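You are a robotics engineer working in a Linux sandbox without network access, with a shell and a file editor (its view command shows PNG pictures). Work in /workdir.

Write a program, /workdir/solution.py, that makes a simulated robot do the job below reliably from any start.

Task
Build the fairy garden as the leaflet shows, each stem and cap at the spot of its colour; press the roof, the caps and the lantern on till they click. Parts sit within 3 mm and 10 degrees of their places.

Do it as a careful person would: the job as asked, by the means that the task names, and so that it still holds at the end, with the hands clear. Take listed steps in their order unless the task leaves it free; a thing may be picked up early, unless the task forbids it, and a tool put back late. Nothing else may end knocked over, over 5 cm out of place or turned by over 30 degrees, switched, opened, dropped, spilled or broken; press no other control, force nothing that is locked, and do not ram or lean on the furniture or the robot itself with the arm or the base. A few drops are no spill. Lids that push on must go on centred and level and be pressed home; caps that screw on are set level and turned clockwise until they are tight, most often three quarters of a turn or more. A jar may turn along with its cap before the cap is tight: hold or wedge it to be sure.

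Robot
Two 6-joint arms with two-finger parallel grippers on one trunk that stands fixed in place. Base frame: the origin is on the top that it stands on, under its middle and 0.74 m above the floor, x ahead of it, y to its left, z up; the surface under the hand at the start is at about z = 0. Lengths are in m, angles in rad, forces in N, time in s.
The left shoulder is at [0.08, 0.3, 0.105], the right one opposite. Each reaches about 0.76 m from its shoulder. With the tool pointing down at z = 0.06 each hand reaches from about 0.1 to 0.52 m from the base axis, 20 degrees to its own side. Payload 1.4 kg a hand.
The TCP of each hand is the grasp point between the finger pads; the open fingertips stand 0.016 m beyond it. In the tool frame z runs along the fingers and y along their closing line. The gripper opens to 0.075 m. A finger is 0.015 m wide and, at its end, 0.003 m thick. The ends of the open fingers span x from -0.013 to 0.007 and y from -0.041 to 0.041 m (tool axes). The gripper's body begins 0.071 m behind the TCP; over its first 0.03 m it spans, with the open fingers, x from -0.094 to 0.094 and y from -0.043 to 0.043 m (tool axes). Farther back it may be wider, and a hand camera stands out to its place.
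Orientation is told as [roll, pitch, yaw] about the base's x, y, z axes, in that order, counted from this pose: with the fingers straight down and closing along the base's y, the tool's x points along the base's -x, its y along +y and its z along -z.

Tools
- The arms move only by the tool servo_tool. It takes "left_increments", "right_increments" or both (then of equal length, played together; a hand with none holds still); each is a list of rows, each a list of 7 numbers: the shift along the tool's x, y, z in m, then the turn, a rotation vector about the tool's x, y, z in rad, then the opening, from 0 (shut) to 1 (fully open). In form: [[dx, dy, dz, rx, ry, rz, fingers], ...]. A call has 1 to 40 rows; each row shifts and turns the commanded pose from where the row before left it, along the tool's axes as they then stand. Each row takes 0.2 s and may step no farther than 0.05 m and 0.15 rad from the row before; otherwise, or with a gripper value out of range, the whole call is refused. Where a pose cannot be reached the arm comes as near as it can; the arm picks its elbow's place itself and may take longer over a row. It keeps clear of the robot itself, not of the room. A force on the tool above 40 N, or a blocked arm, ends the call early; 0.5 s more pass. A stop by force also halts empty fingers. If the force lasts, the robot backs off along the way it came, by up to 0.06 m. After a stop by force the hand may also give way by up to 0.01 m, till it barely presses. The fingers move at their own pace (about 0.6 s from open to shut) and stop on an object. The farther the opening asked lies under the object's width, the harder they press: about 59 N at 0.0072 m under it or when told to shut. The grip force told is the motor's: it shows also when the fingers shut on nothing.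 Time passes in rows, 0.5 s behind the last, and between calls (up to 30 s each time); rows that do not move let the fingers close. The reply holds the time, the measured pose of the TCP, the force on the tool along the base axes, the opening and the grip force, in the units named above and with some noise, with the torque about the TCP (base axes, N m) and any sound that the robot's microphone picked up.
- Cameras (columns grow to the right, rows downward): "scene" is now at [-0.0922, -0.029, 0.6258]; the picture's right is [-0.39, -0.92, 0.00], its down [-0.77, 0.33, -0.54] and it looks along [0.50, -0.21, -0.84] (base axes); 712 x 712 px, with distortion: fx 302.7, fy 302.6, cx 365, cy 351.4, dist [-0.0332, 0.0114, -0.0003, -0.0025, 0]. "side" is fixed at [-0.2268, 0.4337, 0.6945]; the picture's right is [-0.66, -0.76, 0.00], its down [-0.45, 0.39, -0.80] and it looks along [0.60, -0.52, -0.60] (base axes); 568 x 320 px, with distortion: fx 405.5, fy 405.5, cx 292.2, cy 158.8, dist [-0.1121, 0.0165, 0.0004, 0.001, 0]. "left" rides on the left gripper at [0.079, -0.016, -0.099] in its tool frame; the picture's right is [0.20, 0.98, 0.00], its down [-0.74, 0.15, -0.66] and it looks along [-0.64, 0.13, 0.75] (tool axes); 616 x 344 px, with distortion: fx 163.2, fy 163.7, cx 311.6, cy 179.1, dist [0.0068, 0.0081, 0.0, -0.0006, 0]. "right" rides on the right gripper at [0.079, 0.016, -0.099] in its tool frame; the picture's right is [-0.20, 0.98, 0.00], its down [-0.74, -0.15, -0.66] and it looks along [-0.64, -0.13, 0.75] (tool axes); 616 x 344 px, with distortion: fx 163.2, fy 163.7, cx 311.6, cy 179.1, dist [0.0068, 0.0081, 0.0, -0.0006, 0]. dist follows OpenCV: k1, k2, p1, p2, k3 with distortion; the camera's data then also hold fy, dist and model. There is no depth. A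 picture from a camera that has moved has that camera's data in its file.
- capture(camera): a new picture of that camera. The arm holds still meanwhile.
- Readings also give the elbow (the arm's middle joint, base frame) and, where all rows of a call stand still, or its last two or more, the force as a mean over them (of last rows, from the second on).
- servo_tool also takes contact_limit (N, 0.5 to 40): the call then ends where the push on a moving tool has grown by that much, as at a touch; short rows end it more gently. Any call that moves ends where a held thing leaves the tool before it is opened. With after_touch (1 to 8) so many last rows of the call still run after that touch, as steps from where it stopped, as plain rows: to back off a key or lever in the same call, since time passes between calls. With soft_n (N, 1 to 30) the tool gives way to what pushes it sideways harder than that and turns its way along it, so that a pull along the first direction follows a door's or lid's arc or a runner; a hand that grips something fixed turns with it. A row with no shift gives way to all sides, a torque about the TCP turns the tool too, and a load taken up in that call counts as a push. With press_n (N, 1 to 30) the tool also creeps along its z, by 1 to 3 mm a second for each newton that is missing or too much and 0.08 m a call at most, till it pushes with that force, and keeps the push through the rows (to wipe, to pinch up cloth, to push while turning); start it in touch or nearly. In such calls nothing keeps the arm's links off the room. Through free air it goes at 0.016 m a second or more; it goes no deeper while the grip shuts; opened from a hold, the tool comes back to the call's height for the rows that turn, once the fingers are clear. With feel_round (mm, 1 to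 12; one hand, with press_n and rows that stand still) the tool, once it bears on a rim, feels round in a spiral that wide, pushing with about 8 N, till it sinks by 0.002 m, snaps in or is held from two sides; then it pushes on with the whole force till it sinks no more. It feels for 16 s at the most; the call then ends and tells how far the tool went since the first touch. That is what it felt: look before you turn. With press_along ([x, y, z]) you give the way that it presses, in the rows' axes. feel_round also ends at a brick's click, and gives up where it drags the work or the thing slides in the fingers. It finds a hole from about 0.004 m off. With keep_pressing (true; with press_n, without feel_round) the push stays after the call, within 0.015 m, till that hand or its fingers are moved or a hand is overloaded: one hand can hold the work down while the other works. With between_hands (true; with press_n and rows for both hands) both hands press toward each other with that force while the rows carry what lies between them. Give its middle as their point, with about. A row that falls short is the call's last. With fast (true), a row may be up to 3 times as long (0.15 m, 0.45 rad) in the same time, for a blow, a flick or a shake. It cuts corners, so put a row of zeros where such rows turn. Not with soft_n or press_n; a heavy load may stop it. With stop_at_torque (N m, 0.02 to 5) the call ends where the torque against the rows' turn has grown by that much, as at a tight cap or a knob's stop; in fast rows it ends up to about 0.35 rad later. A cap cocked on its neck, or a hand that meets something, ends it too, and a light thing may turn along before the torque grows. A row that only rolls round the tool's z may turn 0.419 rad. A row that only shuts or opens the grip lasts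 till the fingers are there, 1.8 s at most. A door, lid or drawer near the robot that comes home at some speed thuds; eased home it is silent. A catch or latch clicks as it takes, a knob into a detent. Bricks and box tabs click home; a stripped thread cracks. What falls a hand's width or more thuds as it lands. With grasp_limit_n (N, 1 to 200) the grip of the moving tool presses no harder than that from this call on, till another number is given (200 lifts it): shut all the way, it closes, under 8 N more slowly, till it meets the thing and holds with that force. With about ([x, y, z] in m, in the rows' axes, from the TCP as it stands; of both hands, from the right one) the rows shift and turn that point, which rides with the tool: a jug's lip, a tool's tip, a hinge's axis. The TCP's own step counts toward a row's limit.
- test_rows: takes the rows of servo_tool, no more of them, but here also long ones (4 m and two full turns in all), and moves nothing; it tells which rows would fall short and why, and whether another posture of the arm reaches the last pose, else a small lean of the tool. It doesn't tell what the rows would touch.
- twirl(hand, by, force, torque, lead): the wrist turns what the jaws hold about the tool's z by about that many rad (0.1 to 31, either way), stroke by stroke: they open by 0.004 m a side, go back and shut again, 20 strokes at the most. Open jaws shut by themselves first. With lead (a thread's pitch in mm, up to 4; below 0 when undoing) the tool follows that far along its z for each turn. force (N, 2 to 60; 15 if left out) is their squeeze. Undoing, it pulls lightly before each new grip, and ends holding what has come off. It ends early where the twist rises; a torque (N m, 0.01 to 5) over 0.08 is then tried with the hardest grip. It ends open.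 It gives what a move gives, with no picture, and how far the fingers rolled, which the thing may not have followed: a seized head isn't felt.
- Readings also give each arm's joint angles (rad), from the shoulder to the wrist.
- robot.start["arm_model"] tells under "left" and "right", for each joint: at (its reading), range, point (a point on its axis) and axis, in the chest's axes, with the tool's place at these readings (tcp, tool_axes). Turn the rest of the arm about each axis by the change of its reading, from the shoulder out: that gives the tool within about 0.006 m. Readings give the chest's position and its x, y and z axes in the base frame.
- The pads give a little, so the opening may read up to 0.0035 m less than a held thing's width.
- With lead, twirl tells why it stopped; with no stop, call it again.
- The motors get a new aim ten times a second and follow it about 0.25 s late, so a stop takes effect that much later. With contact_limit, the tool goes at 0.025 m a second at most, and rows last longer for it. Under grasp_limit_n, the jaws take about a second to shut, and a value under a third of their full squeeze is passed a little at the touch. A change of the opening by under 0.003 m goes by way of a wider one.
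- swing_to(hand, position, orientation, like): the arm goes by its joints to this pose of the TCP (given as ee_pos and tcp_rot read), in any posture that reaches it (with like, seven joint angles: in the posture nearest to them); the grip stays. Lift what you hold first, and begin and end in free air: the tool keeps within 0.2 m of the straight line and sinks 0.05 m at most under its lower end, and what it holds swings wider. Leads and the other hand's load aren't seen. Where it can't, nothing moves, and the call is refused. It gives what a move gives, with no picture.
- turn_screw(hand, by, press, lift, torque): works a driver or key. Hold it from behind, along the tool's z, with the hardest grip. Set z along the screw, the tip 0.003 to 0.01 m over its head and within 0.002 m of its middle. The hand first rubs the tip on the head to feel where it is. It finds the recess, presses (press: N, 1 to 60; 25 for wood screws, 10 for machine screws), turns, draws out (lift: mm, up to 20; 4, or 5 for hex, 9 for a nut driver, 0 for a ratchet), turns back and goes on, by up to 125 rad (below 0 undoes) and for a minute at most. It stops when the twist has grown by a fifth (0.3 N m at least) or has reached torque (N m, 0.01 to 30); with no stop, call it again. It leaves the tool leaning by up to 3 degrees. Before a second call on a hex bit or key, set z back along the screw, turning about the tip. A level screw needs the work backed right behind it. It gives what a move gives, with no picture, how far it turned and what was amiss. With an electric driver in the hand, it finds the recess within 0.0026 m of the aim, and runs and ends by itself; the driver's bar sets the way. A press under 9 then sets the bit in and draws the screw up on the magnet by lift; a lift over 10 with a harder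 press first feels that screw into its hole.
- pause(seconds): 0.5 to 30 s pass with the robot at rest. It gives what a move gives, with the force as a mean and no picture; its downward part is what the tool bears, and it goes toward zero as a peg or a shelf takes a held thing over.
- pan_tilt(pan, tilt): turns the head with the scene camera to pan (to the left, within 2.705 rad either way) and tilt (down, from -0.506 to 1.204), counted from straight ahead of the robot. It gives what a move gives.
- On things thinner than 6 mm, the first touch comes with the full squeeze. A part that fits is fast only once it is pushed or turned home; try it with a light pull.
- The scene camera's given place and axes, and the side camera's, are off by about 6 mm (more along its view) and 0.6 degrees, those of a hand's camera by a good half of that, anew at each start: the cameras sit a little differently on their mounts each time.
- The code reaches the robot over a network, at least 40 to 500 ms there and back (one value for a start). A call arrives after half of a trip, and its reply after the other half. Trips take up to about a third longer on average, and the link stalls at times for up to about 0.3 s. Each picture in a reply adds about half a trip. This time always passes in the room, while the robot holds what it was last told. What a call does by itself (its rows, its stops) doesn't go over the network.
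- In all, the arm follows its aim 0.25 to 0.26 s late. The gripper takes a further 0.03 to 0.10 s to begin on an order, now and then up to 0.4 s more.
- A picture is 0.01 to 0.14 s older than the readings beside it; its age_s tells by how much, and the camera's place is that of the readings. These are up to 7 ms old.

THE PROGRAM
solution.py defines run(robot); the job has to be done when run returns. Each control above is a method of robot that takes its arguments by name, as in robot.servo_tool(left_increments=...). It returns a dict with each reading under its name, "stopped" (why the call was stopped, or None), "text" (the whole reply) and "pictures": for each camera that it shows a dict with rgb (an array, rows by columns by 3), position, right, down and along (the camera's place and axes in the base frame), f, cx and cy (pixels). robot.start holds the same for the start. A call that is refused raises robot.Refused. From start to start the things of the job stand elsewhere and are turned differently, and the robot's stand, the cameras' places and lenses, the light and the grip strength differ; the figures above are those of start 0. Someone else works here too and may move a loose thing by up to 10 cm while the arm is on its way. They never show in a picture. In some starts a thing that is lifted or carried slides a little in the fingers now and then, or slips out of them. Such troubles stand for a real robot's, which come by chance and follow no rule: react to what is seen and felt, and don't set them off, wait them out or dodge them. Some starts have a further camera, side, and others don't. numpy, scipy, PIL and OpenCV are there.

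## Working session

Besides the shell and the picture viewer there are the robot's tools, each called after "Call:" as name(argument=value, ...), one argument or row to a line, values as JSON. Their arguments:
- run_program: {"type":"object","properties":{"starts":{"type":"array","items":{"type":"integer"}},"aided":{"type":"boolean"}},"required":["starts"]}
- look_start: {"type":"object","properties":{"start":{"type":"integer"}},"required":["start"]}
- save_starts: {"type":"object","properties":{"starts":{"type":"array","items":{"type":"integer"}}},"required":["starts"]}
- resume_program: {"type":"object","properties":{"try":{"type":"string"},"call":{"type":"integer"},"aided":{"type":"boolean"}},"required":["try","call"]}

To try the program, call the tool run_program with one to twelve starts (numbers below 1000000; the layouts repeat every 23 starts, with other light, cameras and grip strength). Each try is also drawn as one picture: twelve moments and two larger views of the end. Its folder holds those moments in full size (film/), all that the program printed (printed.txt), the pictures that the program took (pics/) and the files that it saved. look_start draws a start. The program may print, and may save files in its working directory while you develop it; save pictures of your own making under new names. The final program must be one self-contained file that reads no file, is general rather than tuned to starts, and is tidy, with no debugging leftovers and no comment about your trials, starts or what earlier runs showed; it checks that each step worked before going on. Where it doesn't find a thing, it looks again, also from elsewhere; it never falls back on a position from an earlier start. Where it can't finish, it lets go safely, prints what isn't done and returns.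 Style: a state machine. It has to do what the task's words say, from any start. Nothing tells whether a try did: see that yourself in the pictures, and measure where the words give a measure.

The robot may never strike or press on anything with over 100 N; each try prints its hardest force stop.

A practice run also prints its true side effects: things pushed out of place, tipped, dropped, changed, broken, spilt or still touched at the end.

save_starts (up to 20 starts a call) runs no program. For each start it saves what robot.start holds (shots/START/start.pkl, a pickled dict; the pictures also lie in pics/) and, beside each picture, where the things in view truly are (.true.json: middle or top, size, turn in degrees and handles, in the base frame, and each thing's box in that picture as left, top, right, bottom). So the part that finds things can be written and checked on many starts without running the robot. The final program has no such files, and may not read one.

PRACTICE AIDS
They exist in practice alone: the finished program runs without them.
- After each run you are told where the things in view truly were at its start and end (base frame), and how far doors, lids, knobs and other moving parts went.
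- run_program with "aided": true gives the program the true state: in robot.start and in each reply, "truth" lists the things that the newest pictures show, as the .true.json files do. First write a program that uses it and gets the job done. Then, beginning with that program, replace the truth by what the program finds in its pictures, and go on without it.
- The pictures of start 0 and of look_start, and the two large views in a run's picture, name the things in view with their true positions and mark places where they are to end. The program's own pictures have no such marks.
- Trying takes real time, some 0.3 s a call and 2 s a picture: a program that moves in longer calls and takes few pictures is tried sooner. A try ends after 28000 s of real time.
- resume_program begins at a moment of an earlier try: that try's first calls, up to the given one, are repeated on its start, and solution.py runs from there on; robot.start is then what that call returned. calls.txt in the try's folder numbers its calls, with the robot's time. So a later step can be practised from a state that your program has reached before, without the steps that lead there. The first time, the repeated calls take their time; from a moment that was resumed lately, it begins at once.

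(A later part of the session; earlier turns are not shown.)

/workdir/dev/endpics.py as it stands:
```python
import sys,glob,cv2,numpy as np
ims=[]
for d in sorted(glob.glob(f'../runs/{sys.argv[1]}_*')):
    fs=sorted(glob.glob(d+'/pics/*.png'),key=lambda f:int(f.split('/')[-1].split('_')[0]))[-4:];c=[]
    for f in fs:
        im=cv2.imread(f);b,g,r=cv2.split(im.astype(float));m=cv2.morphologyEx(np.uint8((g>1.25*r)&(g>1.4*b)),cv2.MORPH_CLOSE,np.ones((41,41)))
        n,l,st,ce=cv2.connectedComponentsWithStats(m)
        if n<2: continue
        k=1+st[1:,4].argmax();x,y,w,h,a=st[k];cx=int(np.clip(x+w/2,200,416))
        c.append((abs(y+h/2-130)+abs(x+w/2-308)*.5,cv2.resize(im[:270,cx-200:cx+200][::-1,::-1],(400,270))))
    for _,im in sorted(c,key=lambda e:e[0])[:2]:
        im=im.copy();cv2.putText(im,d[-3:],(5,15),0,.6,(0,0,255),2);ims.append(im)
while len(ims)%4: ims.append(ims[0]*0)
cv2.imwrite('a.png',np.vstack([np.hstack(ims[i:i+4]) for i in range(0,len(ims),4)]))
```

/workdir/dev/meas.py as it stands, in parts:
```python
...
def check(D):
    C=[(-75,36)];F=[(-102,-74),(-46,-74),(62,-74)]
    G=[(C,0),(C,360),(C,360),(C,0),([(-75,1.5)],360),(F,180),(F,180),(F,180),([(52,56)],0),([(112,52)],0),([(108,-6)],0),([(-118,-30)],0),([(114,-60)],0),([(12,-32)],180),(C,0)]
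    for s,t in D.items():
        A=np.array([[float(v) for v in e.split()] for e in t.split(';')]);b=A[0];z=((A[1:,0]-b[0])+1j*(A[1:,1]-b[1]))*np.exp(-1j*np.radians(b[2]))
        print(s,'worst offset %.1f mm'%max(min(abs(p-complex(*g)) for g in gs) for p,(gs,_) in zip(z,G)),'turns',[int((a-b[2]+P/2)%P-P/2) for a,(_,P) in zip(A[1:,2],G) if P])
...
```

Call:
run_program(
  starts=[285,286,287,288,289,290,291,292,293,294,302,305],
)

```text
start 285: the program ran to its end; ended at 1182 s after 693 calls; force stops 0; side effects: none; picture: runs/041_start285/film.png
truly, at the start (base frame, m): garden base middle [0.335, -0.39, 0.015], turned -90.0 degrees; electric tea light middle [0.141, -0.323, 0.017], turned -67.0 degrees; lower storey middle [0.297, -0.179, 0.023], turned -70.0 degrees; upper storey middle [0.38, -0.175, 0.019], turned -89.0 degrees; chimney pot middle [0.463, -0.183, 0.01], turned -86.0 degrees; cottage door middle [0.127, -0.092, 0.025], turned -84.0 degrees; picket fence middle [0.167, -0.088, 0.021], turned -84.0 degrees; picket fence middle [0.207, -0.084, 0.021], turned -84.0 degrees; picket fence middle [0.247, -0.079, 0.021], turned -84.0 degrees; tall stem middle [0.364, -0.588, 0.03], turned -82.0 degrees; medium stem middle [0.336, -0.689, 0.023], turned -104.0 degrees; short stem middle [0.257, -0.667, 0.016], turned -112.0 degrees; lamp post middle [0.439, -0.569, 0.033], turned -74.0 degrees; tree stump middle [0.528, -0.691, 0.01], turned -76.0 degrees; little bridge middle [0.129, -0.528, 0.016], turned -85.0 degrees; cottage roof middle [0.39, -0.072, 0.032], turned -92.0 degrees
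truly, at the end (base frame, m): garden base middle [0.335, -0.39, 0.015], turned -90.0 degrees; electric tea light middle [0.371, -0.316, 0.037], turned 81.0 degrees; lower storey middle [0.372, -0.315, 0.043], turned -91.0 degrees; upper storey middle [0.372, -0.315, 0.078], turned -89.0 degrees; chimney pot middle [0.371, -0.315, 0.156], turned -87.0 degrees; cottage door middle [0.337, -0.315, 0.033], turned -90.0 degrees; picket fence middle [0.261, -0.344, 0.029], turned 90.0 degrees; picket fence middle [0.261, -0.289, 0.029], turned 90.0 degrees; picket fence middle [0.261, -0.452, 0.029], turned 90.0 degrees; tall stem middle [0.391, -0.442, 0.05], turned -67.0 degrees; medium stem middle [0.387, -0.502, 0.043], turned -72.0 degrees; short stem middle [0.329, -0.498, 0.036], turned -97.0 degrees; lamp post middle [0.305, -0.272, 0.053], turned -43.0 degrees; tree stump middle [0.276, -0.504, 0.03], turned -78.0 degrees; little bridge middle [0.303, -0.402, 0.029], turned -90.0 degrees; cottage roof middle [0.372, -0.315, 0.122], turned -122.0 degrees
the garden is built

start 286: the program ran to its end; ended at 1047 s after 702 calls; force stops 0; side effects: none; picture: runs/041_start286/film.png
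truly, at the start (base frame, m): garden base middle [0.267, -0.284, 0.015], turned -93.0 degrees; electric tea light middle [0.102, -0.129, 0.017], turned -114.0 degrees; lower storey middle [0.278, -0.094, 0.023], turned -90.0 degrees; upper storey middle [0.393, -0.083, 0.019], turned -77.0 degrees; chimney pot middle [0.418, -0.203, 0.01], turned -100.0 degrees; cottage door middle [0.211, 0.0, 0.025], turned -86.0 degrees; picket fence middle [0.251, 0.002, 0.021], turned -86.0 degrees; picket fence middle [0.291, 0.005, 0.021], turned -86.0 degrees; picket fence middle [0.331, 0.008, 0.021], turned -86.0 degrees; tall stem middle [0.414, -0.37, 0.03], turned -124.0 degrees; medium stem middle [0.371, -0.497, 0.023], turned -68.0 degrees; short stem middle [0.369, -0.54, 0.016], turned -80.0 degrees; lamp post middle [0.478, -0.478, 0.033], turned -71.0 degrees; tree stump middle [0.456, -0.627, 0.01], turned -120.0 degrees; little bridge middle [0.11, -0.514, 0.016], turned -62.0 degrees; cottage roof middle [0.418, 0.02, 0.032], turned -89.0 degrees
truly, at the end (base frame, m): garden base middle [0.267, -0.284, 0.015], turned -93.0 degrees; electric tea light middle [0.306, -0.211, 0.037], turned -147.0 degrees; lower storey middle [0.307, -0.211, 0.043], turned -90.0 degrees; upper storey middle [0.307, -0.211, 0.078], turned -91.0 degrees; chimney pot middle [0.307, -0.211, 0.156], turned -55.0 degrees; cottage door middle [0.272, -0.209, 0.033], turned -92.0 degrees; picket fence middle [0.197, -0.179, 0.029], turned -93.0 degrees; picket fence middle [0.195, -0.235, 0.029], turned -93.0 degrees; picket fence middle [0.19, -0.343, 0.029], turned 87.0 degrees; tall stem middle [0.321, -0.338, 0.05], turned -127.0 degrees; medium stem middle [0.314, -0.398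, 0.043], turned -57.0 degrees; short stem middle [0.256, -0.392, 0.036], turned -69.0 degrees; lamp post middle [0.242, -0.165, 0.053], turned -75.0 degrees; tree stump middle [0.202, -0.395, 0.03], turned -137.0 degrees; little bridge middle [0.234, -0.295, 0.029], turned -93.0 degrees; cottage roof middle [0.307, -0.211, 0.122], turned -108.0 degrees
the garden is built

start 287: the program ran to its end; ended at 1644 s after 937 calls; force stops 0; side effects: none; picture: runs/041_start287/film.png
truly, at the start (base frame, m): garden base middle [0.273, -0.338, 0.015], turned -94.0 degrees; electric tea light middle [0.189, -0.141, 0.017], turned -112.0 degrees; lower storey middle [0.299, -0.138, 0.023], turned -94.0 degrees; upper storey middle [0.468, -0.265, 0.019], turned -75.0 degrees; chimney pot middle [0.401, -0.199, 0.01], turned -95.0 degrees; cottage door middle [0.196, -0.056, 0.025], turned -91.0 degrees; picket fence middle [0.236, -0.056, 0.021], turned -91.0 degrees; picket fence middle [0.276, -0.057, 0.021], turned -91.0 degrees; picket fence middle [0.316, -0.057, 0.021], turned -91.0 degrees; tall stem middle [0.461, -0.487, 0.03], turned -95.0 degrees; medium stem middle [0.388, -0.603, 0.023], turned -93.0 degrees; short stem middle [0.462, -0.655, 0.016], turned -108.0 degrees; lamp post middle [0.487, -0.535, 0.033], turned -110.0 degrees; tree stump middle [0.514, -0.644, 0.01], turned -117.0 degrees; little bridge middle [0.213, -0.541, 0.016], turned -81.0 degrees; cottage roof middle [0.479, -0.045, 0.032], turned -102.0 degrees
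truly, at the end (base frame, m): garden base middle [0.273, -0.338, 0.015], turned -94.0 degrees; electric tea light middle [0.313, -0.266, 0.037], turned -159.0 degrees; lower storey middle [0.314, -0.266, 0.043], turned -93.0 degrees; upper storey middle [0.314, -0.266, 0.078], turned -95.0 degrees; chimney pot middle [0.314, -0.266, 0.156], turned -84.0 degrees; cottage door middle [0.279, -0.263, 0.033], turned -94.0 degrees; picket fence middle [0.202, -0.287, 0.029], turned -94.0 degrees; picket fence middle [0.205, -0.232, 0.029], turned -94.0 degrees; picket fence middle [0.194, -0.394, 0.029], turned 86.0 degrees; tall stem middle [0.325, -0.394, 0.05], turned -98.0 degrees; medium stem middle [0.317, -0.453, 0.043], turned -79.0 degrees; short stem middle [0.259, -0.445, 0.036], turned -98.0 degrees; lamp post middle [0.251, -0.218, 0.053], turned 125.0 degrees; tree stump middle [0.205, -0.447, 0.03], turned -104.0 degrees; little bridge middle [0.24, -0.348, 0.029], turned -94.0 degrees; cottage roof middle [0.314, -0.266, 0.122], turned -121.0 degrees
lower storey: it doesn't go in
the garden is built

start 288: the program ran to its end; ended at 1131 s after 623 calls; force stops 0; side effects: none; picture: runs/041_start288/film.png
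truly, at the start (base frame, m): garden base middle [0.293, -0.29, 0.015], turned -99.0 degrees; electric tea light middle [0.168, -0.088, 0.017], turned -66.0 degrees; lower storey middle [0.296, -0.039, 0.023], turned -105.0 degrees; upper storey middle [0.394, -0.077, 0.019], turned -92.0 degrees; chimney pot middle [0.452, -0.102, 0.01], turned -120.0 degrees; cottage door middle [0.108, 0.006, 0.025], turned -87.0 degrees; picket fence middle [0.148, 0.008, 0.021], turned -87.0 degrees; picket fence middle [0.188, 0.01, 0.021], turned -87.0 degrees; picket fence middle [0.228, 0.012, 0.021], turned -87.0 degrees; tall stem middle [0.356, -0.479, 0.03], turned -102.0 degrees; medium stem middle [0.396, -0.575, 0.023], turned -117.0 degrees; short stem middle [0.378, -0.634, 0.016], turned -108.0 degrees; lamp post middle [0.47, -0.463, 0.033], turned -82.0 degrees; tree stump middle [0.554, -0.591, 0.01], turned -74.0 degrees; little bridge middle [0.139, -0.463, 0.016], turned -111.0 degrees; cottage roof middle [0.522, 0.021, 0.032], turned -111.0 degrees
truly, at the end (base frame, m): garden base middle [0.293, -0.29, 0.015], turned -99.0 degrees; electric tea light middle [0.34, -0.22, 0.037], turned -118.0 degrees; lower storey middle [0.34, -0.222, 0.043], turned -98.0 degrees; upper storey middle [0.34, -0.221, 0.078], turned -96.0 degrees; chimney pot middle [0.34, -0.221, 0.156], turned -115.0 degrees; cottage door middle [0.306, -0.216, 0.033], turned -99.0 degrees; picket fence middle [0.235, -0.178, 0.029], turned -99.0 degrees; picket fence middle [0.226, -0.232, 0.029], turned 81.0 degrees; picket fence middle [0.209, -0.34, 0.029], turned 81.0 degrees; tall stem middle [0.34, -0.35, 0.05], turned -81.0 degrees; medium stem middle [0.326, -0.408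, 0.043], turned -96.0 degrees; short stem middle [0.27, -0.395, 0.036], turned -57.0 degrees; lamp post middle [0.282, -0.168, 0.053], turned 136.0 degrees; tree stump middle [0.215, -0.393, 0.03], turned -114.0 degrees; little bridge middle [0.259, -0.296, 0.029], turned -99.0 degrees; cottage roof middle [0.34, -0.221, 0.122], turned -119.0 degrees
the garden is built

start 289: the program ran to its end; ended at 1115 s after 697 calls; force stops 0; side effects: none; picture: runs/041_start289/film.png
truly, at the start (base frame, m): garden base middle [0.319, -0.384, 0.015], turned -82.0 degrees; electric tea light middle [0.221, -0.179, 0.017], turned -106.0 degrees; lower storey middle [0.296, -0.154, 0.023], turned -81.0 degrees; upper storey middle [0.407, -0.177, 0.019], turned -84.0 degrees; chimney pot middle [0.361, -0.12, 0.01], turned -85.0 degrees; cottage door middle [0.092, -0.064, 0.025], turned -104.0 degrees; picket fence middle [0.131, -0.074, 0.021], turned -104.0 degrees; picket fence middle [0.17, -0.083, 0.021], turned -104.0 degrees; picket fence middle [0.209, -0.093, 0.021], turned -104.0 degrees; tall stem middle [0.458, -0.468, 0.03], turned -62.0 degrees; medium stem middle [0.37, -0.626, 0.023], turned -92.0 degrees; short stem middle [0.259, -0.644, 0.016], turned -91.0 degrees; lamp post middle [0.417, -0.598, 0.033], turned -76.0 degrees; tree stump middle [0.421, -0.698, 0.01], turned -102.0 degrees; little bridge middle [0.104, -0.589, 0.016], turned -70.0 degrees; cottage roof middle [0.517, -0.077, 0.032], turned -66.0 degrees
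truly, at the end (base frame, m): garden base middle [0.319, -0.384, 0.015], turned -82.0 degrees; electric tea light middle [0.344, -0.305, 0.037], turned -142.0 degrees; lower storey middle [0.344, -0.304, 0.043], turned -79.0 degrees; upper storey middle [0.344, -0.304, 0.078], turned -82.0 degrees; chimney pot middle [0.343, -0.304, 0.156], turned -122.0 degrees; cottage door middle [0.309, -0.31, 0.033], turned -81.0 degrees; picket fence middle [0.254, -0.456, 0.029], turned 99.0 degrees; picket fence middle [0.231, -0.294, 0.029], turned 99.0 degrees; picket fence middle [0.239, -0.348, 0.029], turned 98.0 degrees; tall stem middle [0.382, -0.427, 0.05], turned -56.0 degrees; medium stem middle [0.386, -0.487, 0.043], turned -83.0 degrees; short stem middle [0.328, -0.491, 0.036], turned -68.0 degrees; lamp post middle [0.272, -0.271, 0.053], turned -53.0 degrees; tree stump middle [0.276, -0.505, 0.03], turned -101.0 degrees; little bridge middle [0.289, -0.401, 0.029], turned -81.0 degrees; cottage roof middle [0.344, -0.304, 0.122], turned -103.0 degrees
bridge: not gripped
the garden is built

start 290: the program ran to its end; ended at 980 s after 648 calls; force stops 0; side effects: none; picture: runs/041_start290/film.png
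truly, at the start (base frame, m): garden base middle [0.342, -0.19, 0.015], turned -77.0 degrees; electric tea light middle [0.161, 0.025, 0.017], turned -126.0 degrees; lower storey middle [0.279, 0.032, 0.023], turned -104.0 degrees; upper storey middle [0.388, 0.017, 0.019], turned -106.0 degrees; chimney pot middle [0.467, 0.002, 0.01], turned -77.0 degrees; cottage door middle [0.224, 0.124, 0.025], turned -93.0 degrees; picket fence middle [0.264, 0.122, 0.021], turned -93.0 degrees; picket fence middle [0.304, 0.12, 0.021], turned -93.0 degrees; picket fence middle [0.344, 0.118, 0.021], turned -93.0 degrees; tall stem middle [0.348, -0.384, 0.03], turned -104.0 degrees; medium stem middle [0.393, -0.448, 0.023], turned -102.0 degrees; short stem middle [0.321, -0.506, 0.016], turned -83.0 degrees; lamp post middle [0.493, -0.377, 0.033], turned -111.0 degrees; tree stump middle [0.581, -0.474, 0.01], turned -123.0 degrees; cottage roof middle [0.425, 0.111, 0.032], turned -90.0 degrees; toadstool cap middle [0.272, -0.393, 0.012], turned -84.0 degrees
truly, at the end (base frame, m): garden base middle [0.342, -0.19, 0.015], turned -77.0 degrees; electric tea light middle [0.36, -0.11, 0.037], turned -159.0 degrees; lower storey middle [0.361, -0.109, 0.043], turned -77.0 degrees; upper storey middle [0.361, -0.109, 0.078], turned -76.0 degrees; chimney pot middle [0.361, -0.109, 0.156], turned -66.0 degrees; cottage door middle [0.326, -0.117, 0.033], turned -77.0 degrees; picket fence middle [0.247, -0.107, 0.029], turned -77.0 degrees; picket fence middle [0.259, -0.162, 0.029], turned -77.0 degrees; picket fence middle [0.283, -0.268, 0.029], turned 103.0 degrees; tall stem middle [0.408, -0.229, 0.05], turned -77.0 degrees; medium stem middle [0.417, -0.288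, 0.043], turned -74.0 degrees; short stem middle [0.359, -0.297, 0.036], turned -55.0 degrees; lamp post middle [0.286, -0.082, 0.053], turned -99.0 degrees; tree stump middle [0.308, -0.315, 0.03], turned -111.0 degrees; little bridge middle [0.313, -0.209, 0.029], turned -78.0 degrees; cottage roof middle [0.361, -0.109, 0.122], turned -107.0 degrees
the garden is built

start 291: the program ran to its end; ended at 1053 s after 642 calls; force stops 0; side effects: none; picture: runs/041_start291/film.png
truly, at the start (base frame, m): garden base middle [0.293, -0.286, 0.015], turned -91.0 degrees; electric tea light middle [0.102, -0.137, 0.017], turned -55.0 degrees; lower storey middle [0.277, -0.093, 0.023], turned -72.0 degrees; upper storey middle [0.37, -0.09, 0.019], turned -79.0 degrees; chimney pot middle [0.46, -0.207, 0.01], turned -78.0 degrees; cottage door middle [0.212, 0.001, 0.025], turned -75.0 degrees; picket fence middle [0.25, 0.011, 0.021], turned -75.0 degrees; picket fence middle [0.289, 0.022, 0.021], turned -75.0 degrees; picket fence middle [0.328, 0.032, 0.021], turned -75.0 degrees; tall stem middle [0.459, -0.441, 0.03], turned -105.0 degrees; medium stem middle [0.382, -0.561, 0.023], turned -86.0 degrees; short stem middle [0.445, -0.609, 0.016], turned -58.0 degrees; lamp post middle [0.384, -0.517, 0.033], turned -92.0 degrees; tree stump middle [0.547, -0.582, 0.01], turned -66.0 degrees; little bridge middle [0.149, -0.431, 0.016], turned -79.0 degrees; cottage roof middle [0.419, 0.025, 0.032], turned -91.0 degrees
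truly, at the end (base frame, m): garden base middle [0.293, -0.286, 0.015], turned -91.0 degrees; electric tea light middle [0.33, -0.211, 0.037], turned -101.0 degrees; lower storey middle [0.331, -0.211, 0.043], turned -91.0 degrees; upper storey middle [0.331, -0.211, 0.078], turned -90.0 degrees; chimney pot middle [0.331, -0.211, 0.156], turned -125.0 degrees; cottage door middle [0.296, -0.211, 0.033], turned -91.0 degrees; picket fence middle [0.219, -0.238, 0.029], turned -91.0 degrees; picket fence middle [0.22, -0.183, 0.029], turned -91.0 degrees; picket fence middle [0.218, -0.347, 0.029], turned 89.0 degrees; tall stem middle [0.348, -0.339, 0.05], turned -91.0 degrees; medium stem middle [0.343, -0.399, 0.043], turned -72.0 degrees; short stem middle [0.285, -0.393, 0.036], turned -46.0 degrees; lamp post middle [0.264, -0.167, 0.053], turned 41.0 degrees; tree stump middle [0.231, -0.399, 0.03], turned -112.0 degrees; little bridge middle [0.26, -0.297, 0.029], turned -91.0 degrees; cottage roof middle [0.331, -0.211, 0.122], turned -121.0 degrees
the garden is built

start 292: the program ran to its end; ended at 1625 s after 811 calls; force stops 0; side effects: none; picture: runs/041_start292/film.png
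truly, at the start (base frame, m): garden base middle [0.342, -0.291, 0.015], turned -98.0 degrees; electric tea light middle [0.182, -0.132, 0.017], turned -55.0 degrees; lower storey middle [0.285, -0.086, 0.023], turned -94.0 degrees; upper storey middle [0.399, -0.093, 0.019], turned -90.0 degrees; chimney pot middle [0.523, -0.09, 0.01], turned -69.0 degrees; cottage door middle [0.107, 0.025, 0.025], turned -89.0 degrees; picket fence middle [0.147, 0.026, 0.021], turned -89.0 degrees; picket fence middle [0.187, 0.026, 0.021], turned -89.0 degrees; picket fence middle [0.227, 0.027, 0.021], turned -89.0 degrees; tall stem middle [0.349, -0.473, 0.03], turned -87.0 degrees; medium stem middle [0.261, -0.533, 0.023], turned -70.0 degrees; short stem middle [0.319, -0.63, 0.016], turned -62.0 degrees; lamp post middle [0.385, -0.53, 0.033], turned -72.0 degrees; tree stump middle [0.454, -0.627, 0.01], turned -85.0 degrees; little bridge middle [0.164, -0.539, 0.016], turned -79.0 degrees; cottage roof middle [0.352, 0.007, 0.032], turned -89.0 degrees
truly, at the end (base frame, m): garden base middle [0.342, -0.291, 0.015], turned -98.0 degrees; electric tea light middle [0.388, -0.222, 0.037], turned -106.0 degrees; lower storey middle [0.388, -0.222, 0.043], turned -97.0 degrees; upper storey middle [0.387, -0.222, 0.078], turned -97.0 degrees; chimney pot middle [0.388, -0.222, 0.156], turned -78.0 degrees; cottage door middle [0.353, -0.216, 0.033], turned -98.0 degrees; picket fence middle [0.282, -0.18, 0.029], turned 82.0 degrees; picket fence middle [0.274, -0.236, 0.029], turned -98.0 degrees; picket fence middle [0.26, -0.343, 0.029], turned -98.0 degrees; tall stem middle [0.391, -0.35, 0.05], turned -65.0 degrees; medium stem middle [0.378, -0.409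, 0.043], turned -47.0 degrees; short stem middle [0.321, -0.397, 0.036], turned -37.0 degrees; lamp post middle [0.328, -0.17, 0.053], turned 58.0 degrees; tree stump middle [0.267, -0.396, 0.03], turned -93.0 degrees; little bridge middle [0.308, -0.299, 0.029], turned 82.0 degrees; cottage roof middle [0.387, -0.222, 0.122], turned -127.0 degrees
upper storey: not gripped
the garden is built

start 293: the program ran to its end; ended at 1002 s after 616 calls; force stops 0; side effects: none; picture: runs/041_start293/film.png
truly, at the start (base frame, m): garden base middle [0.305, -0.383, 0.015], turned -96.0 degrees; electric tea light middle [0.225, -0.154, 0.017], turned -125.0 degrees; lower storey middle [0.298, -0.18, 0.023], turned -77.0 degrees; upper storey middle [0.375, -0.164, 0.019], turned -88.0 degrees; chimney pot middle [0.449, -0.229, 0.01], turned -122.0 degrees; cottage door middle [0.226, -0.071, 0.025], turned -88.0 degrees; picket fence middle [0.266, -0.069, 0.021], turned -88.0 degrees; picket fence middle [0.306, -0.068, 0.021], turned -88.0 degrees; picket fence middle [0.346, -0.066, 0.021], turned -88.0 degrees; tall stem middle [0.249, -0.568, 0.03], turned -62.0 degrees; medium stem middle [0.466, -0.527, 0.023], turned -79.0 degrees; short stem middle [0.407, -0.686, 0.016], turned -82.0 degrees; lamp post middle [0.398, -0.616, 0.033], turned -101.0 degrees; tree stump middle [0.474, -0.724, 0.01], turned -63.0 degrees; little bridge middle [0.173, -0.587, 0.016], turned -71.0 degrees; cottage roof middle [0.479, -0.104, 0.032], turned -97.0 degrees
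truly, at the end (base frame, m): garden base middle [0.305, -0.383, 0.015], turned -96.0 degrees; electric tea light middle [0.349, -0.313, 0.037], turned -177.0 degrees; lower storey middle [0.349, -0.313, 0.043], turned -97.0 degrees; upper storey middle [0.349, -0.313, 0.078], turned -98.0 degrees; chimney pot middle [0.348, -0.313, 0.156], turned -108.0 degrees; cottage door middle [0.315, -0.309, 0.033], turned -96.0 degrees; picket fence middle [0.242, -0.274, 0.029], turned -96.0 degrees; picket fence middle [0.236, -0.33, 0.029], turned -96.0 degrees; picket fence middle [0.225, -0.437, 0.029], turned 84.0 degrees; tall stem middle [0.355, -0.441, 0.05], turned -24.0 degrees; medium stem middle [0.345, -0.5, 0.043], turned -85.0 degrees; short stem middle [0.287, -0.49, 0.036], turned -72.0 degrees; lamp post middle [0.288, -0.263, 0.053], turned -80.0 degrees; tree stump middle [0.233, -0.49, 0.03], turned -68.0 degrees; little bridge middle [0.272, -0.392, 0.029], turned -96.0 degrees; cottage roof middle [0.349, -0.313, 0.122], turned -135.0 degrees
the garden is built

start 294: the program ran to its end; ended at 1218 s after 727 calls; force stops 0; side effects: none; picture: runs/041_start294/film.png
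truly, at the start (base frame, m): garden base middle [0.331, -0.382, 0.015], turned -85.0 degrees; electric tea light middle [0.182, -0.181, 0.017], turned -125.0 degrees; lower storey middle [0.298, -0.187, 0.023], turned -89.0 degrees; upper storey middle [0.375, -0.141, 0.019], turned -88.0 degrees; chimney pot middle [0.458, -0.235, 0.01], turned -80.0 degrees; cottage door middle [0.17, -0.097, 0.025], turned -92.0 degrees; picket fence middle [0.21, -0.099, 0.021], turned -92.0 degrees; picket fence middle [0.25, -0.1, 0.021], turned -92.0 degrees; picket fence middle [0.29, -0.101, 0.021], turned -92.0 degrees; tall stem middle [0.378, -0.575, 0.03], turned -61.0 degrees; medium stem middle [0.35, -0.661, 0.023], turned -66.0 degrees; short stem middle [0.345, -0.709, 0.016], turned -100.0 degrees; lamp post middle [0.426, -0.562, 0.033], turned -104.0 degrees; tree stump middle [0.525, -0.734, 0.01], turned -110.0 degrees; little bridge middle [0.185, -0.639, 0.016], turned -90.0 degrees; cottage roof middle [0.533, -0.083, 0.032], turned -80.0 degrees
truly, at the end (base frame, m): garden base middle [0.331, -0.382, 0.015], turned -85.0 degrees; electric tea light middle [0.359, -0.304, 0.037], turned -149.0 degrees; lower storey middle [0.36, -0.304, 0.043], turned -85.0 degrees; upper storey middle [0.36, -0.304, 0.078], turned -84.0 degrees; chimney pot middle [0.36, -0.305, 0.156], turned -74.0 degrees; cottage door middle [0.326, -0.307, 0.033], turned -85.0 degrees; picket fence middle [0.248, -0.287, 0.029], turned -84.0 degrees; picket fence middle [0.252, -0.343, 0.029], turned 95.0 degrees; picket fence middle [0.262, -0.45, 0.029], turned 96.0 degrees; tall stem middle [0.391, -0.429, 0.05], turned -40.0 degrees; medium stem middle [0.392, -0.489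, 0.043], turned -46.0 degrees; short stem middle [0.334, -0.49, 0.036], turned -78.0 degrees; lamp post middle [0.29, -0.267, 0.053], turned -66.0 degrees; tree stump middle [0.281, -0.501, 0.03], turned -40.0 degrees; little bridge middle [0.3, -0.397, 0.029], turned 95.0 degrees; cottage roof middle [0.36, -0.304, 0.122], turned -102.0 degrees
upper storey: it has slid in the fingers
the garden is built

start 302: the program ran to its end; ended at 1252 s after 752 calls; force stops 0; side effects: none; picture: runs/041_start302/film.png
truly, at the start (base frame, m): garden base middle [0.307, -0.083, 0.015], turned -83.0 degrees; electric tea light middle [0.138, -0.017, 0.017], turned -118.0 degrees; lower storey middle [0.275, 0.122, 0.023], turned -88.0 degrees; upper storey middle [0.348, 0.14, 0.019], turned -91.0 degrees; chimney pot middle [0.474, 0.13, 0.01], turned -90.0 degrees; cottage door middle [0.161, 0.206, 0.025], turned -91.0 degrees; picket fence middle [0.201, 0.206, 0.021], turned -91.0 degrees; picket fence middle [0.241, 0.205, 0.021], turned -91.0 degrees; picket fence middle [0.281, 0.204, 0.021], turned -91.0 degrees; tall stem middle [0.463, -0.198, 0.03], turned -64.0 degrees; medium stem middle [0.315, -0.386, 0.023], turned -117.0 degrees; short stem middle [0.367, -0.431, 0.016], turned -81.0 degrees; lamp post middle [0.363, -0.347, 0.033], turned -126.0 degrees; tree stump middle [0.441, -0.422, 0.01], turned -64.0 degrees; little bridge middle [0.144, -0.355, 0.016], turned -115.0 degrees; cottage roof middle [0.545, 0.181, 0.032], turned -85.0 degrees
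truly, at the end (base frame, m): garden base middle [0.307, -0.083, 0.015], turned -83.0 degrees; electric tea light middle [0.333, -0.004, 0.037], turned -68.0 degrees; lower storey middle [0.334, -0.004, 0.043], turned -82.0 degrees; upper storey middle [0.334, -0.004, 0.078], turned -81.0 degrees; chimney pot middle [0.334, -0.004, 0.156], turned -126.0 degrees; cottage door middle [0.3, -0.009, 0.033], turned -83.0 degrees; picket fence middle [0.222, 0.008, 0.029], turned -83.0 degrees; picket fence middle [0.229, -0.047, 0.029], turned -83.0 degrees; picket fence middle [0.242, -0.154, 0.029], turned 97.0 degrees; tall stem middle [0.37, -0.128, 0.05], turned -55.0 degrees; medium stem middle [0.373, -0.188, 0.043], turned -96.0 degrees; short stem middle [0.315, -0.192, 0.036], turned -30.0 degrees; lamp post middle [0.263, 0.03, 0.053], turned 1.0 degrees; tree stump middle [0.262, -0.204, 0.03], turned -55.0 degrees; little bridge middle [0.277, -0.099, 0.029], turned 97.0 degrees; cottage roof middle [0.334, -0.004, 0.122], turned -125.0 degrees
the garden is built

start 305: the program ran to its end; ended at 1365 s after 696 calls; force stops 0; side effects: none; picture: runs/041_start305/film.png
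truly, at the start (base frame, m): garden base middle [0.288, -0.086, 0.015], turned -89.0 degrees; electric tea light middle [0.215, 0.094, 0.017], turned -98.0 degrees; lower storey middle [0.29, 0.115, 0.023], turned -56.0 degrees; upper storey middle [0.384, 0.108, 0.019], turned -109.0 degrees; chimney pot middle [0.43, 0.039, 0.01], turned -116.0 degrees; cottage door middle [0.196, 0.212, 0.025], turned -87.0 degrees; picket fence middle [0.236, 0.214, 0.021], turned -87.0 degrees; picket fence middle [0.276, 0.216, 0.021], turned -87.0 degrees; picket fence middle [0.316, 0.218, 0.021], turned -87.0 degrees; tall stem middle [0.433, -0.208, 0.03], turned -92.0 degrees; medium stem middle [0.401, -0.32, 0.023], turned -60.0 degrees; short stem middle [0.414, -0.453, 0.016], turned -95.0 degrees; lamp post middle [0.393, -0.271, 0.033], turned -64.0 degrees; tree stump middle [0.489, -0.432, 0.01], turned -54.0 degrees; little bridge middle [0.165, -0.355, 0.016], turned -65.0 degrees; cottage roof middle [0.442, 0.224, 0.032], turned -99.0 degrees
truly, at the end (base frame, m): garden base middle [0.288, -0.086, 0.015], turned -89.0 degrees; electric tea light middle [0.322, -0.01, 0.037], turned -68.0 degrees; lower storey middle [0.324, -0.011, 0.043], turned -89.0 degrees; upper storey middle [0.323, -0.011, 0.078], turned -87.0 degrees; chimney pot middle [0.323, -0.011, 0.156], turned -130.0 degrees; cottage door middle [0.288, -0.011, 0.033], turned -89.0 degrees; picket fence middle [0.213, -0.041, 0.029], turned -89.0 degrees; picket fence middle [0.212, 0.015, 0.029], turned -89.0 degrees; picket fence middle [0.215, -0.149, 0.029], turned 91.0 degrees; tall stem middle [0.345, -0.137, 0.05], turned -76.0 degrees; medium stem middle [0.342, -0.198,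 0.043], turned -44.0 degrees; short stem middle [0.284, -0.195, 0.036], turned 13.0 degrees; lamp post middle [0.256, 0.031, 0.053], turned 43.0 degrees; tree stump middle [0.23, -0.201, 0.03], turned -23.0 degrees; little bridge middle [0.256, -0.099, 0.029], turned -88.0 degrees; cottage roof middle [0.323, -0.011, 0.122], turned -159.0 degrees
the garden is built
```

```bash
cd /workdir && cmp solution.py /tmp/solution041.py && cmp solution.py runs/041_start285/solution.py && echo same && cd dev && cat > meas41.py <<'E'
from meas import check
check({285:"335 -390 -90;371 -316 0;372 -315 -91;372 -315 -89;371 -315 0;337 -315 -90;261 -344 90;261 -289 90;261 -452 90;391 -442 0;387 -502 0;329 -498 0;305 -272 0;276 -504 0;303 -402 -90;372 -315 0",
286:"267 -284 -93;306 -211 0;307 -211 -90;307 -211 -91;307 -211 0;272 -209 -92;197 -179 -93;195 -235 -93;190 -343 87;321 -338 0;314 -398 0;256 -392 0;242 -165 0;202 -395 0;234 -295 -93;307 -211 0",
287:"273 -338 -94;313 -266 0;314 -266 -93;314 -266 -95;314 -266 0;279 -263 -94;202 -287 -94;205 -232 -94;194 -394 86;325 -394 0;317 -453 0;259 -445 0;251 -218 0;205 -447 0;240 -348 -94;314 -266 0",
288:"293 -290 -99;340 -220 0;340 -222 -98;340 -221 -96;340 -221 0;306 -216 -99;235 -178 -99;226 -232 81;209 -340 81;340 -350 0;326 -408 0;270 -395 0;282 -168 0;215 -393 0;259 -296 -99;340 -221 0",
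289:"319 -384 -82;344 -305 0;344 -304 -79;344 -304 -82;343 -304 0;309 -310 -81;254 -456 99;231 -294 99;239 -348 98;382 -427 0;386 -487 0;328 -491 0;272 -271 0;276 -505 0;289 -401 -81;344 -304 0",
290:"342 -190 -77;360 -110 0;361 -109 -77;361 -109 -76;361 -109 0;326 -117 -77;247 -107 -77;259 -162 -77;283 -268 103;408 -229 0;417 -288 0;359 -297 0;286 -82 0;308 -315 0;313 -209 -78;361 -109 0",
291:"293 -286 -91;330 -211 0;331 -211 -91;331 -211 -90;331 -211 0;296 -211 -91;219 -238 -91;220 -183 -91;218 -347 89;348 -339 0;343 -399 0;285 -393 0;264 -167 0;231 -399 0;260 -297 -91;331 -211 0",
292:"342 -291 -98;388 -222 0;388 -222 -97;387 -222 -97;388 -222 0;353 -216 -98;282 -180 82;274 -236 -98;260 -343 -98;391 -350 0;378 -409 0;321 -397 0;328 -170 0;267 -396 0;308 -299 82;387 -222 0",
293:"305 -383 -96;349 -313 0;349 -313 -97;349 -313 -98;348 -313 0;315 -309 -96;242 -274 -96;236 -330 -96;225 -437 84;355 -441 0;345 -500 0;287 -490 0;288 -263 0;233 -490 0;272 -392 -96;349 -313 0",
294:"331 -382 -85;359 -304 0;360 -304 -85;360 -304 -84;360 -305 0;326 -307 -85;248 -287 -84;252 -343 95;262 -450 96;391 -429 0;392 -489 0;334 -490 0;290 -267 0;281 -501 0;300 -397 95;360 -304 0",
302:"307 -83 -83;333 -4 0;334 -4 -82;334 -4 -81;334 -4 0;300 -9 -83;222 8 -83;229 -47 -83;242 -154 97;370 -128 0;373 -188 0;315 -192 0;263 30 0;262 -204 0;277 -99 97;334 -4 0",
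305:"288 -86 -89;322 -10 0;324 -11 -89;323 -11 -87;323 -11 0;288 -11 -89;213 -41 -89;212 15 -89;215 -149 91;345 -137 0;342 -198 0;284 -195 0;256 31 0;230 -201 0;256 -99 -88;323 -11 0"})
E
python3 meas41.py; python3 endpics.py 041
```

```text
same
285 worst offset 1.0 mm turns [-1, 1, 0, 0, 0, 0, 0]
286 worst offset 1.6 mm turns [3, 2, 1, 0, 0, 0, 0]
287 worst offset 1.6 mm turns [1, -1, 0, 0, 0, 0, 0]
288 worst offset 1.6 mm turns [1, 3, 0, 0, 0, 0, 0]
289 worst offset 1.4 mm turns [3, 0, 1, 1, 1, 0, 1]
290 worst offset 1.5 mm turns [0, 1, 0, 0, 0, 0, -1]
291 worst offset 1.2 mm turns [0, 1, 0, 0, 0, 0, 0]
292 worst offset 1.4 mm turns [1, 1, 0, 0, 0, 0, 0]
293 worst offset 1.0 mm turns [-1, -2, 0, 0, 0, 0, 0]
294 worst offset 1.3 mm turns [0, 1, 0, 1, 0, 1, 0]
302 worst offset 1.5 mm turns [1, 2, 0, 0, 0, 0, 0]
305 worst offset 1.5 mm turns [0, 2, 0, 0, 0, 0, 1]
```

View /workdir/dev/a.png

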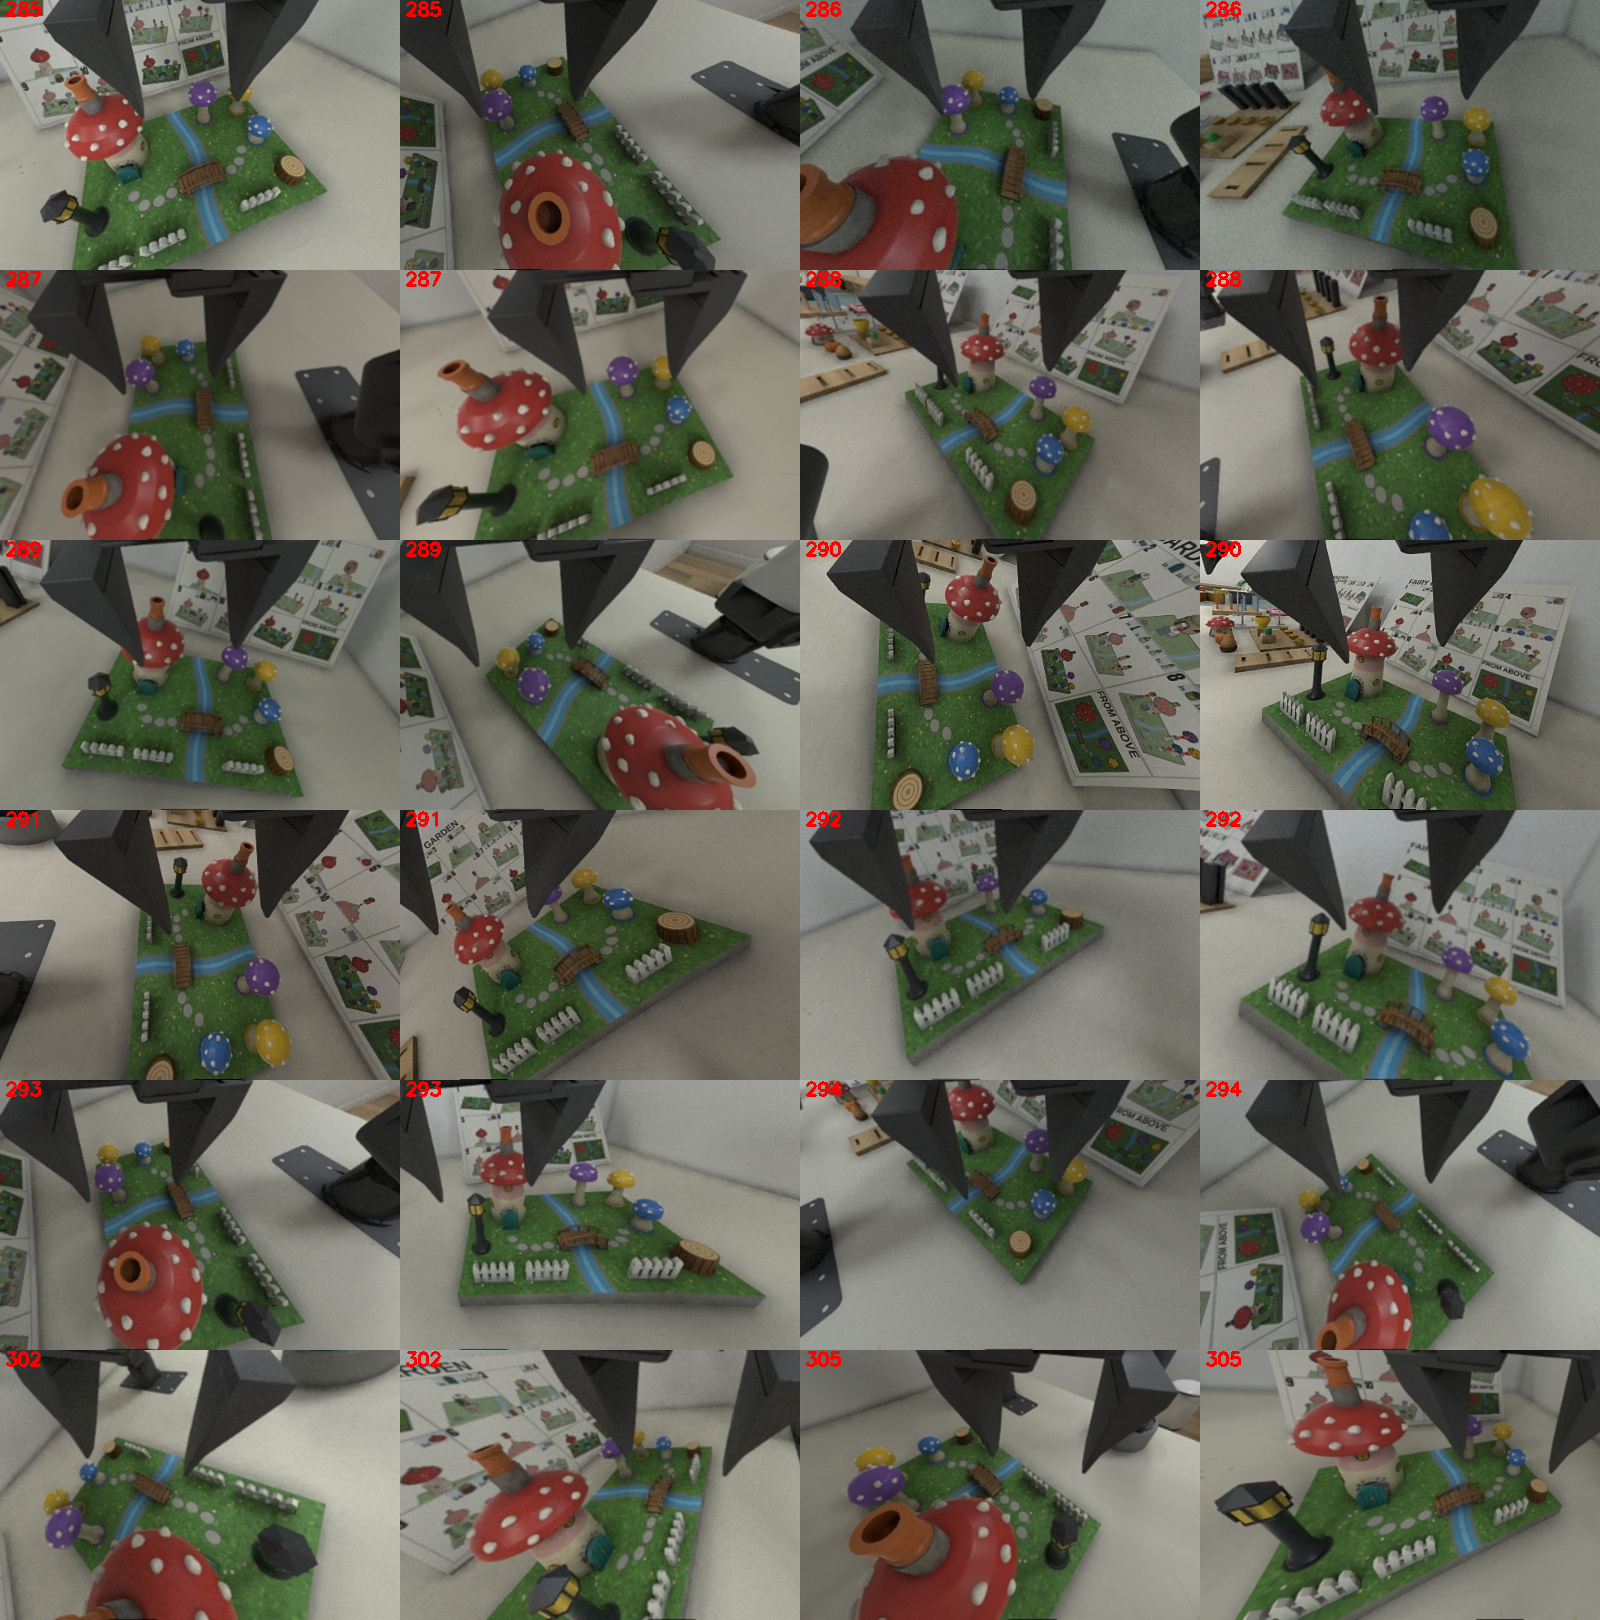

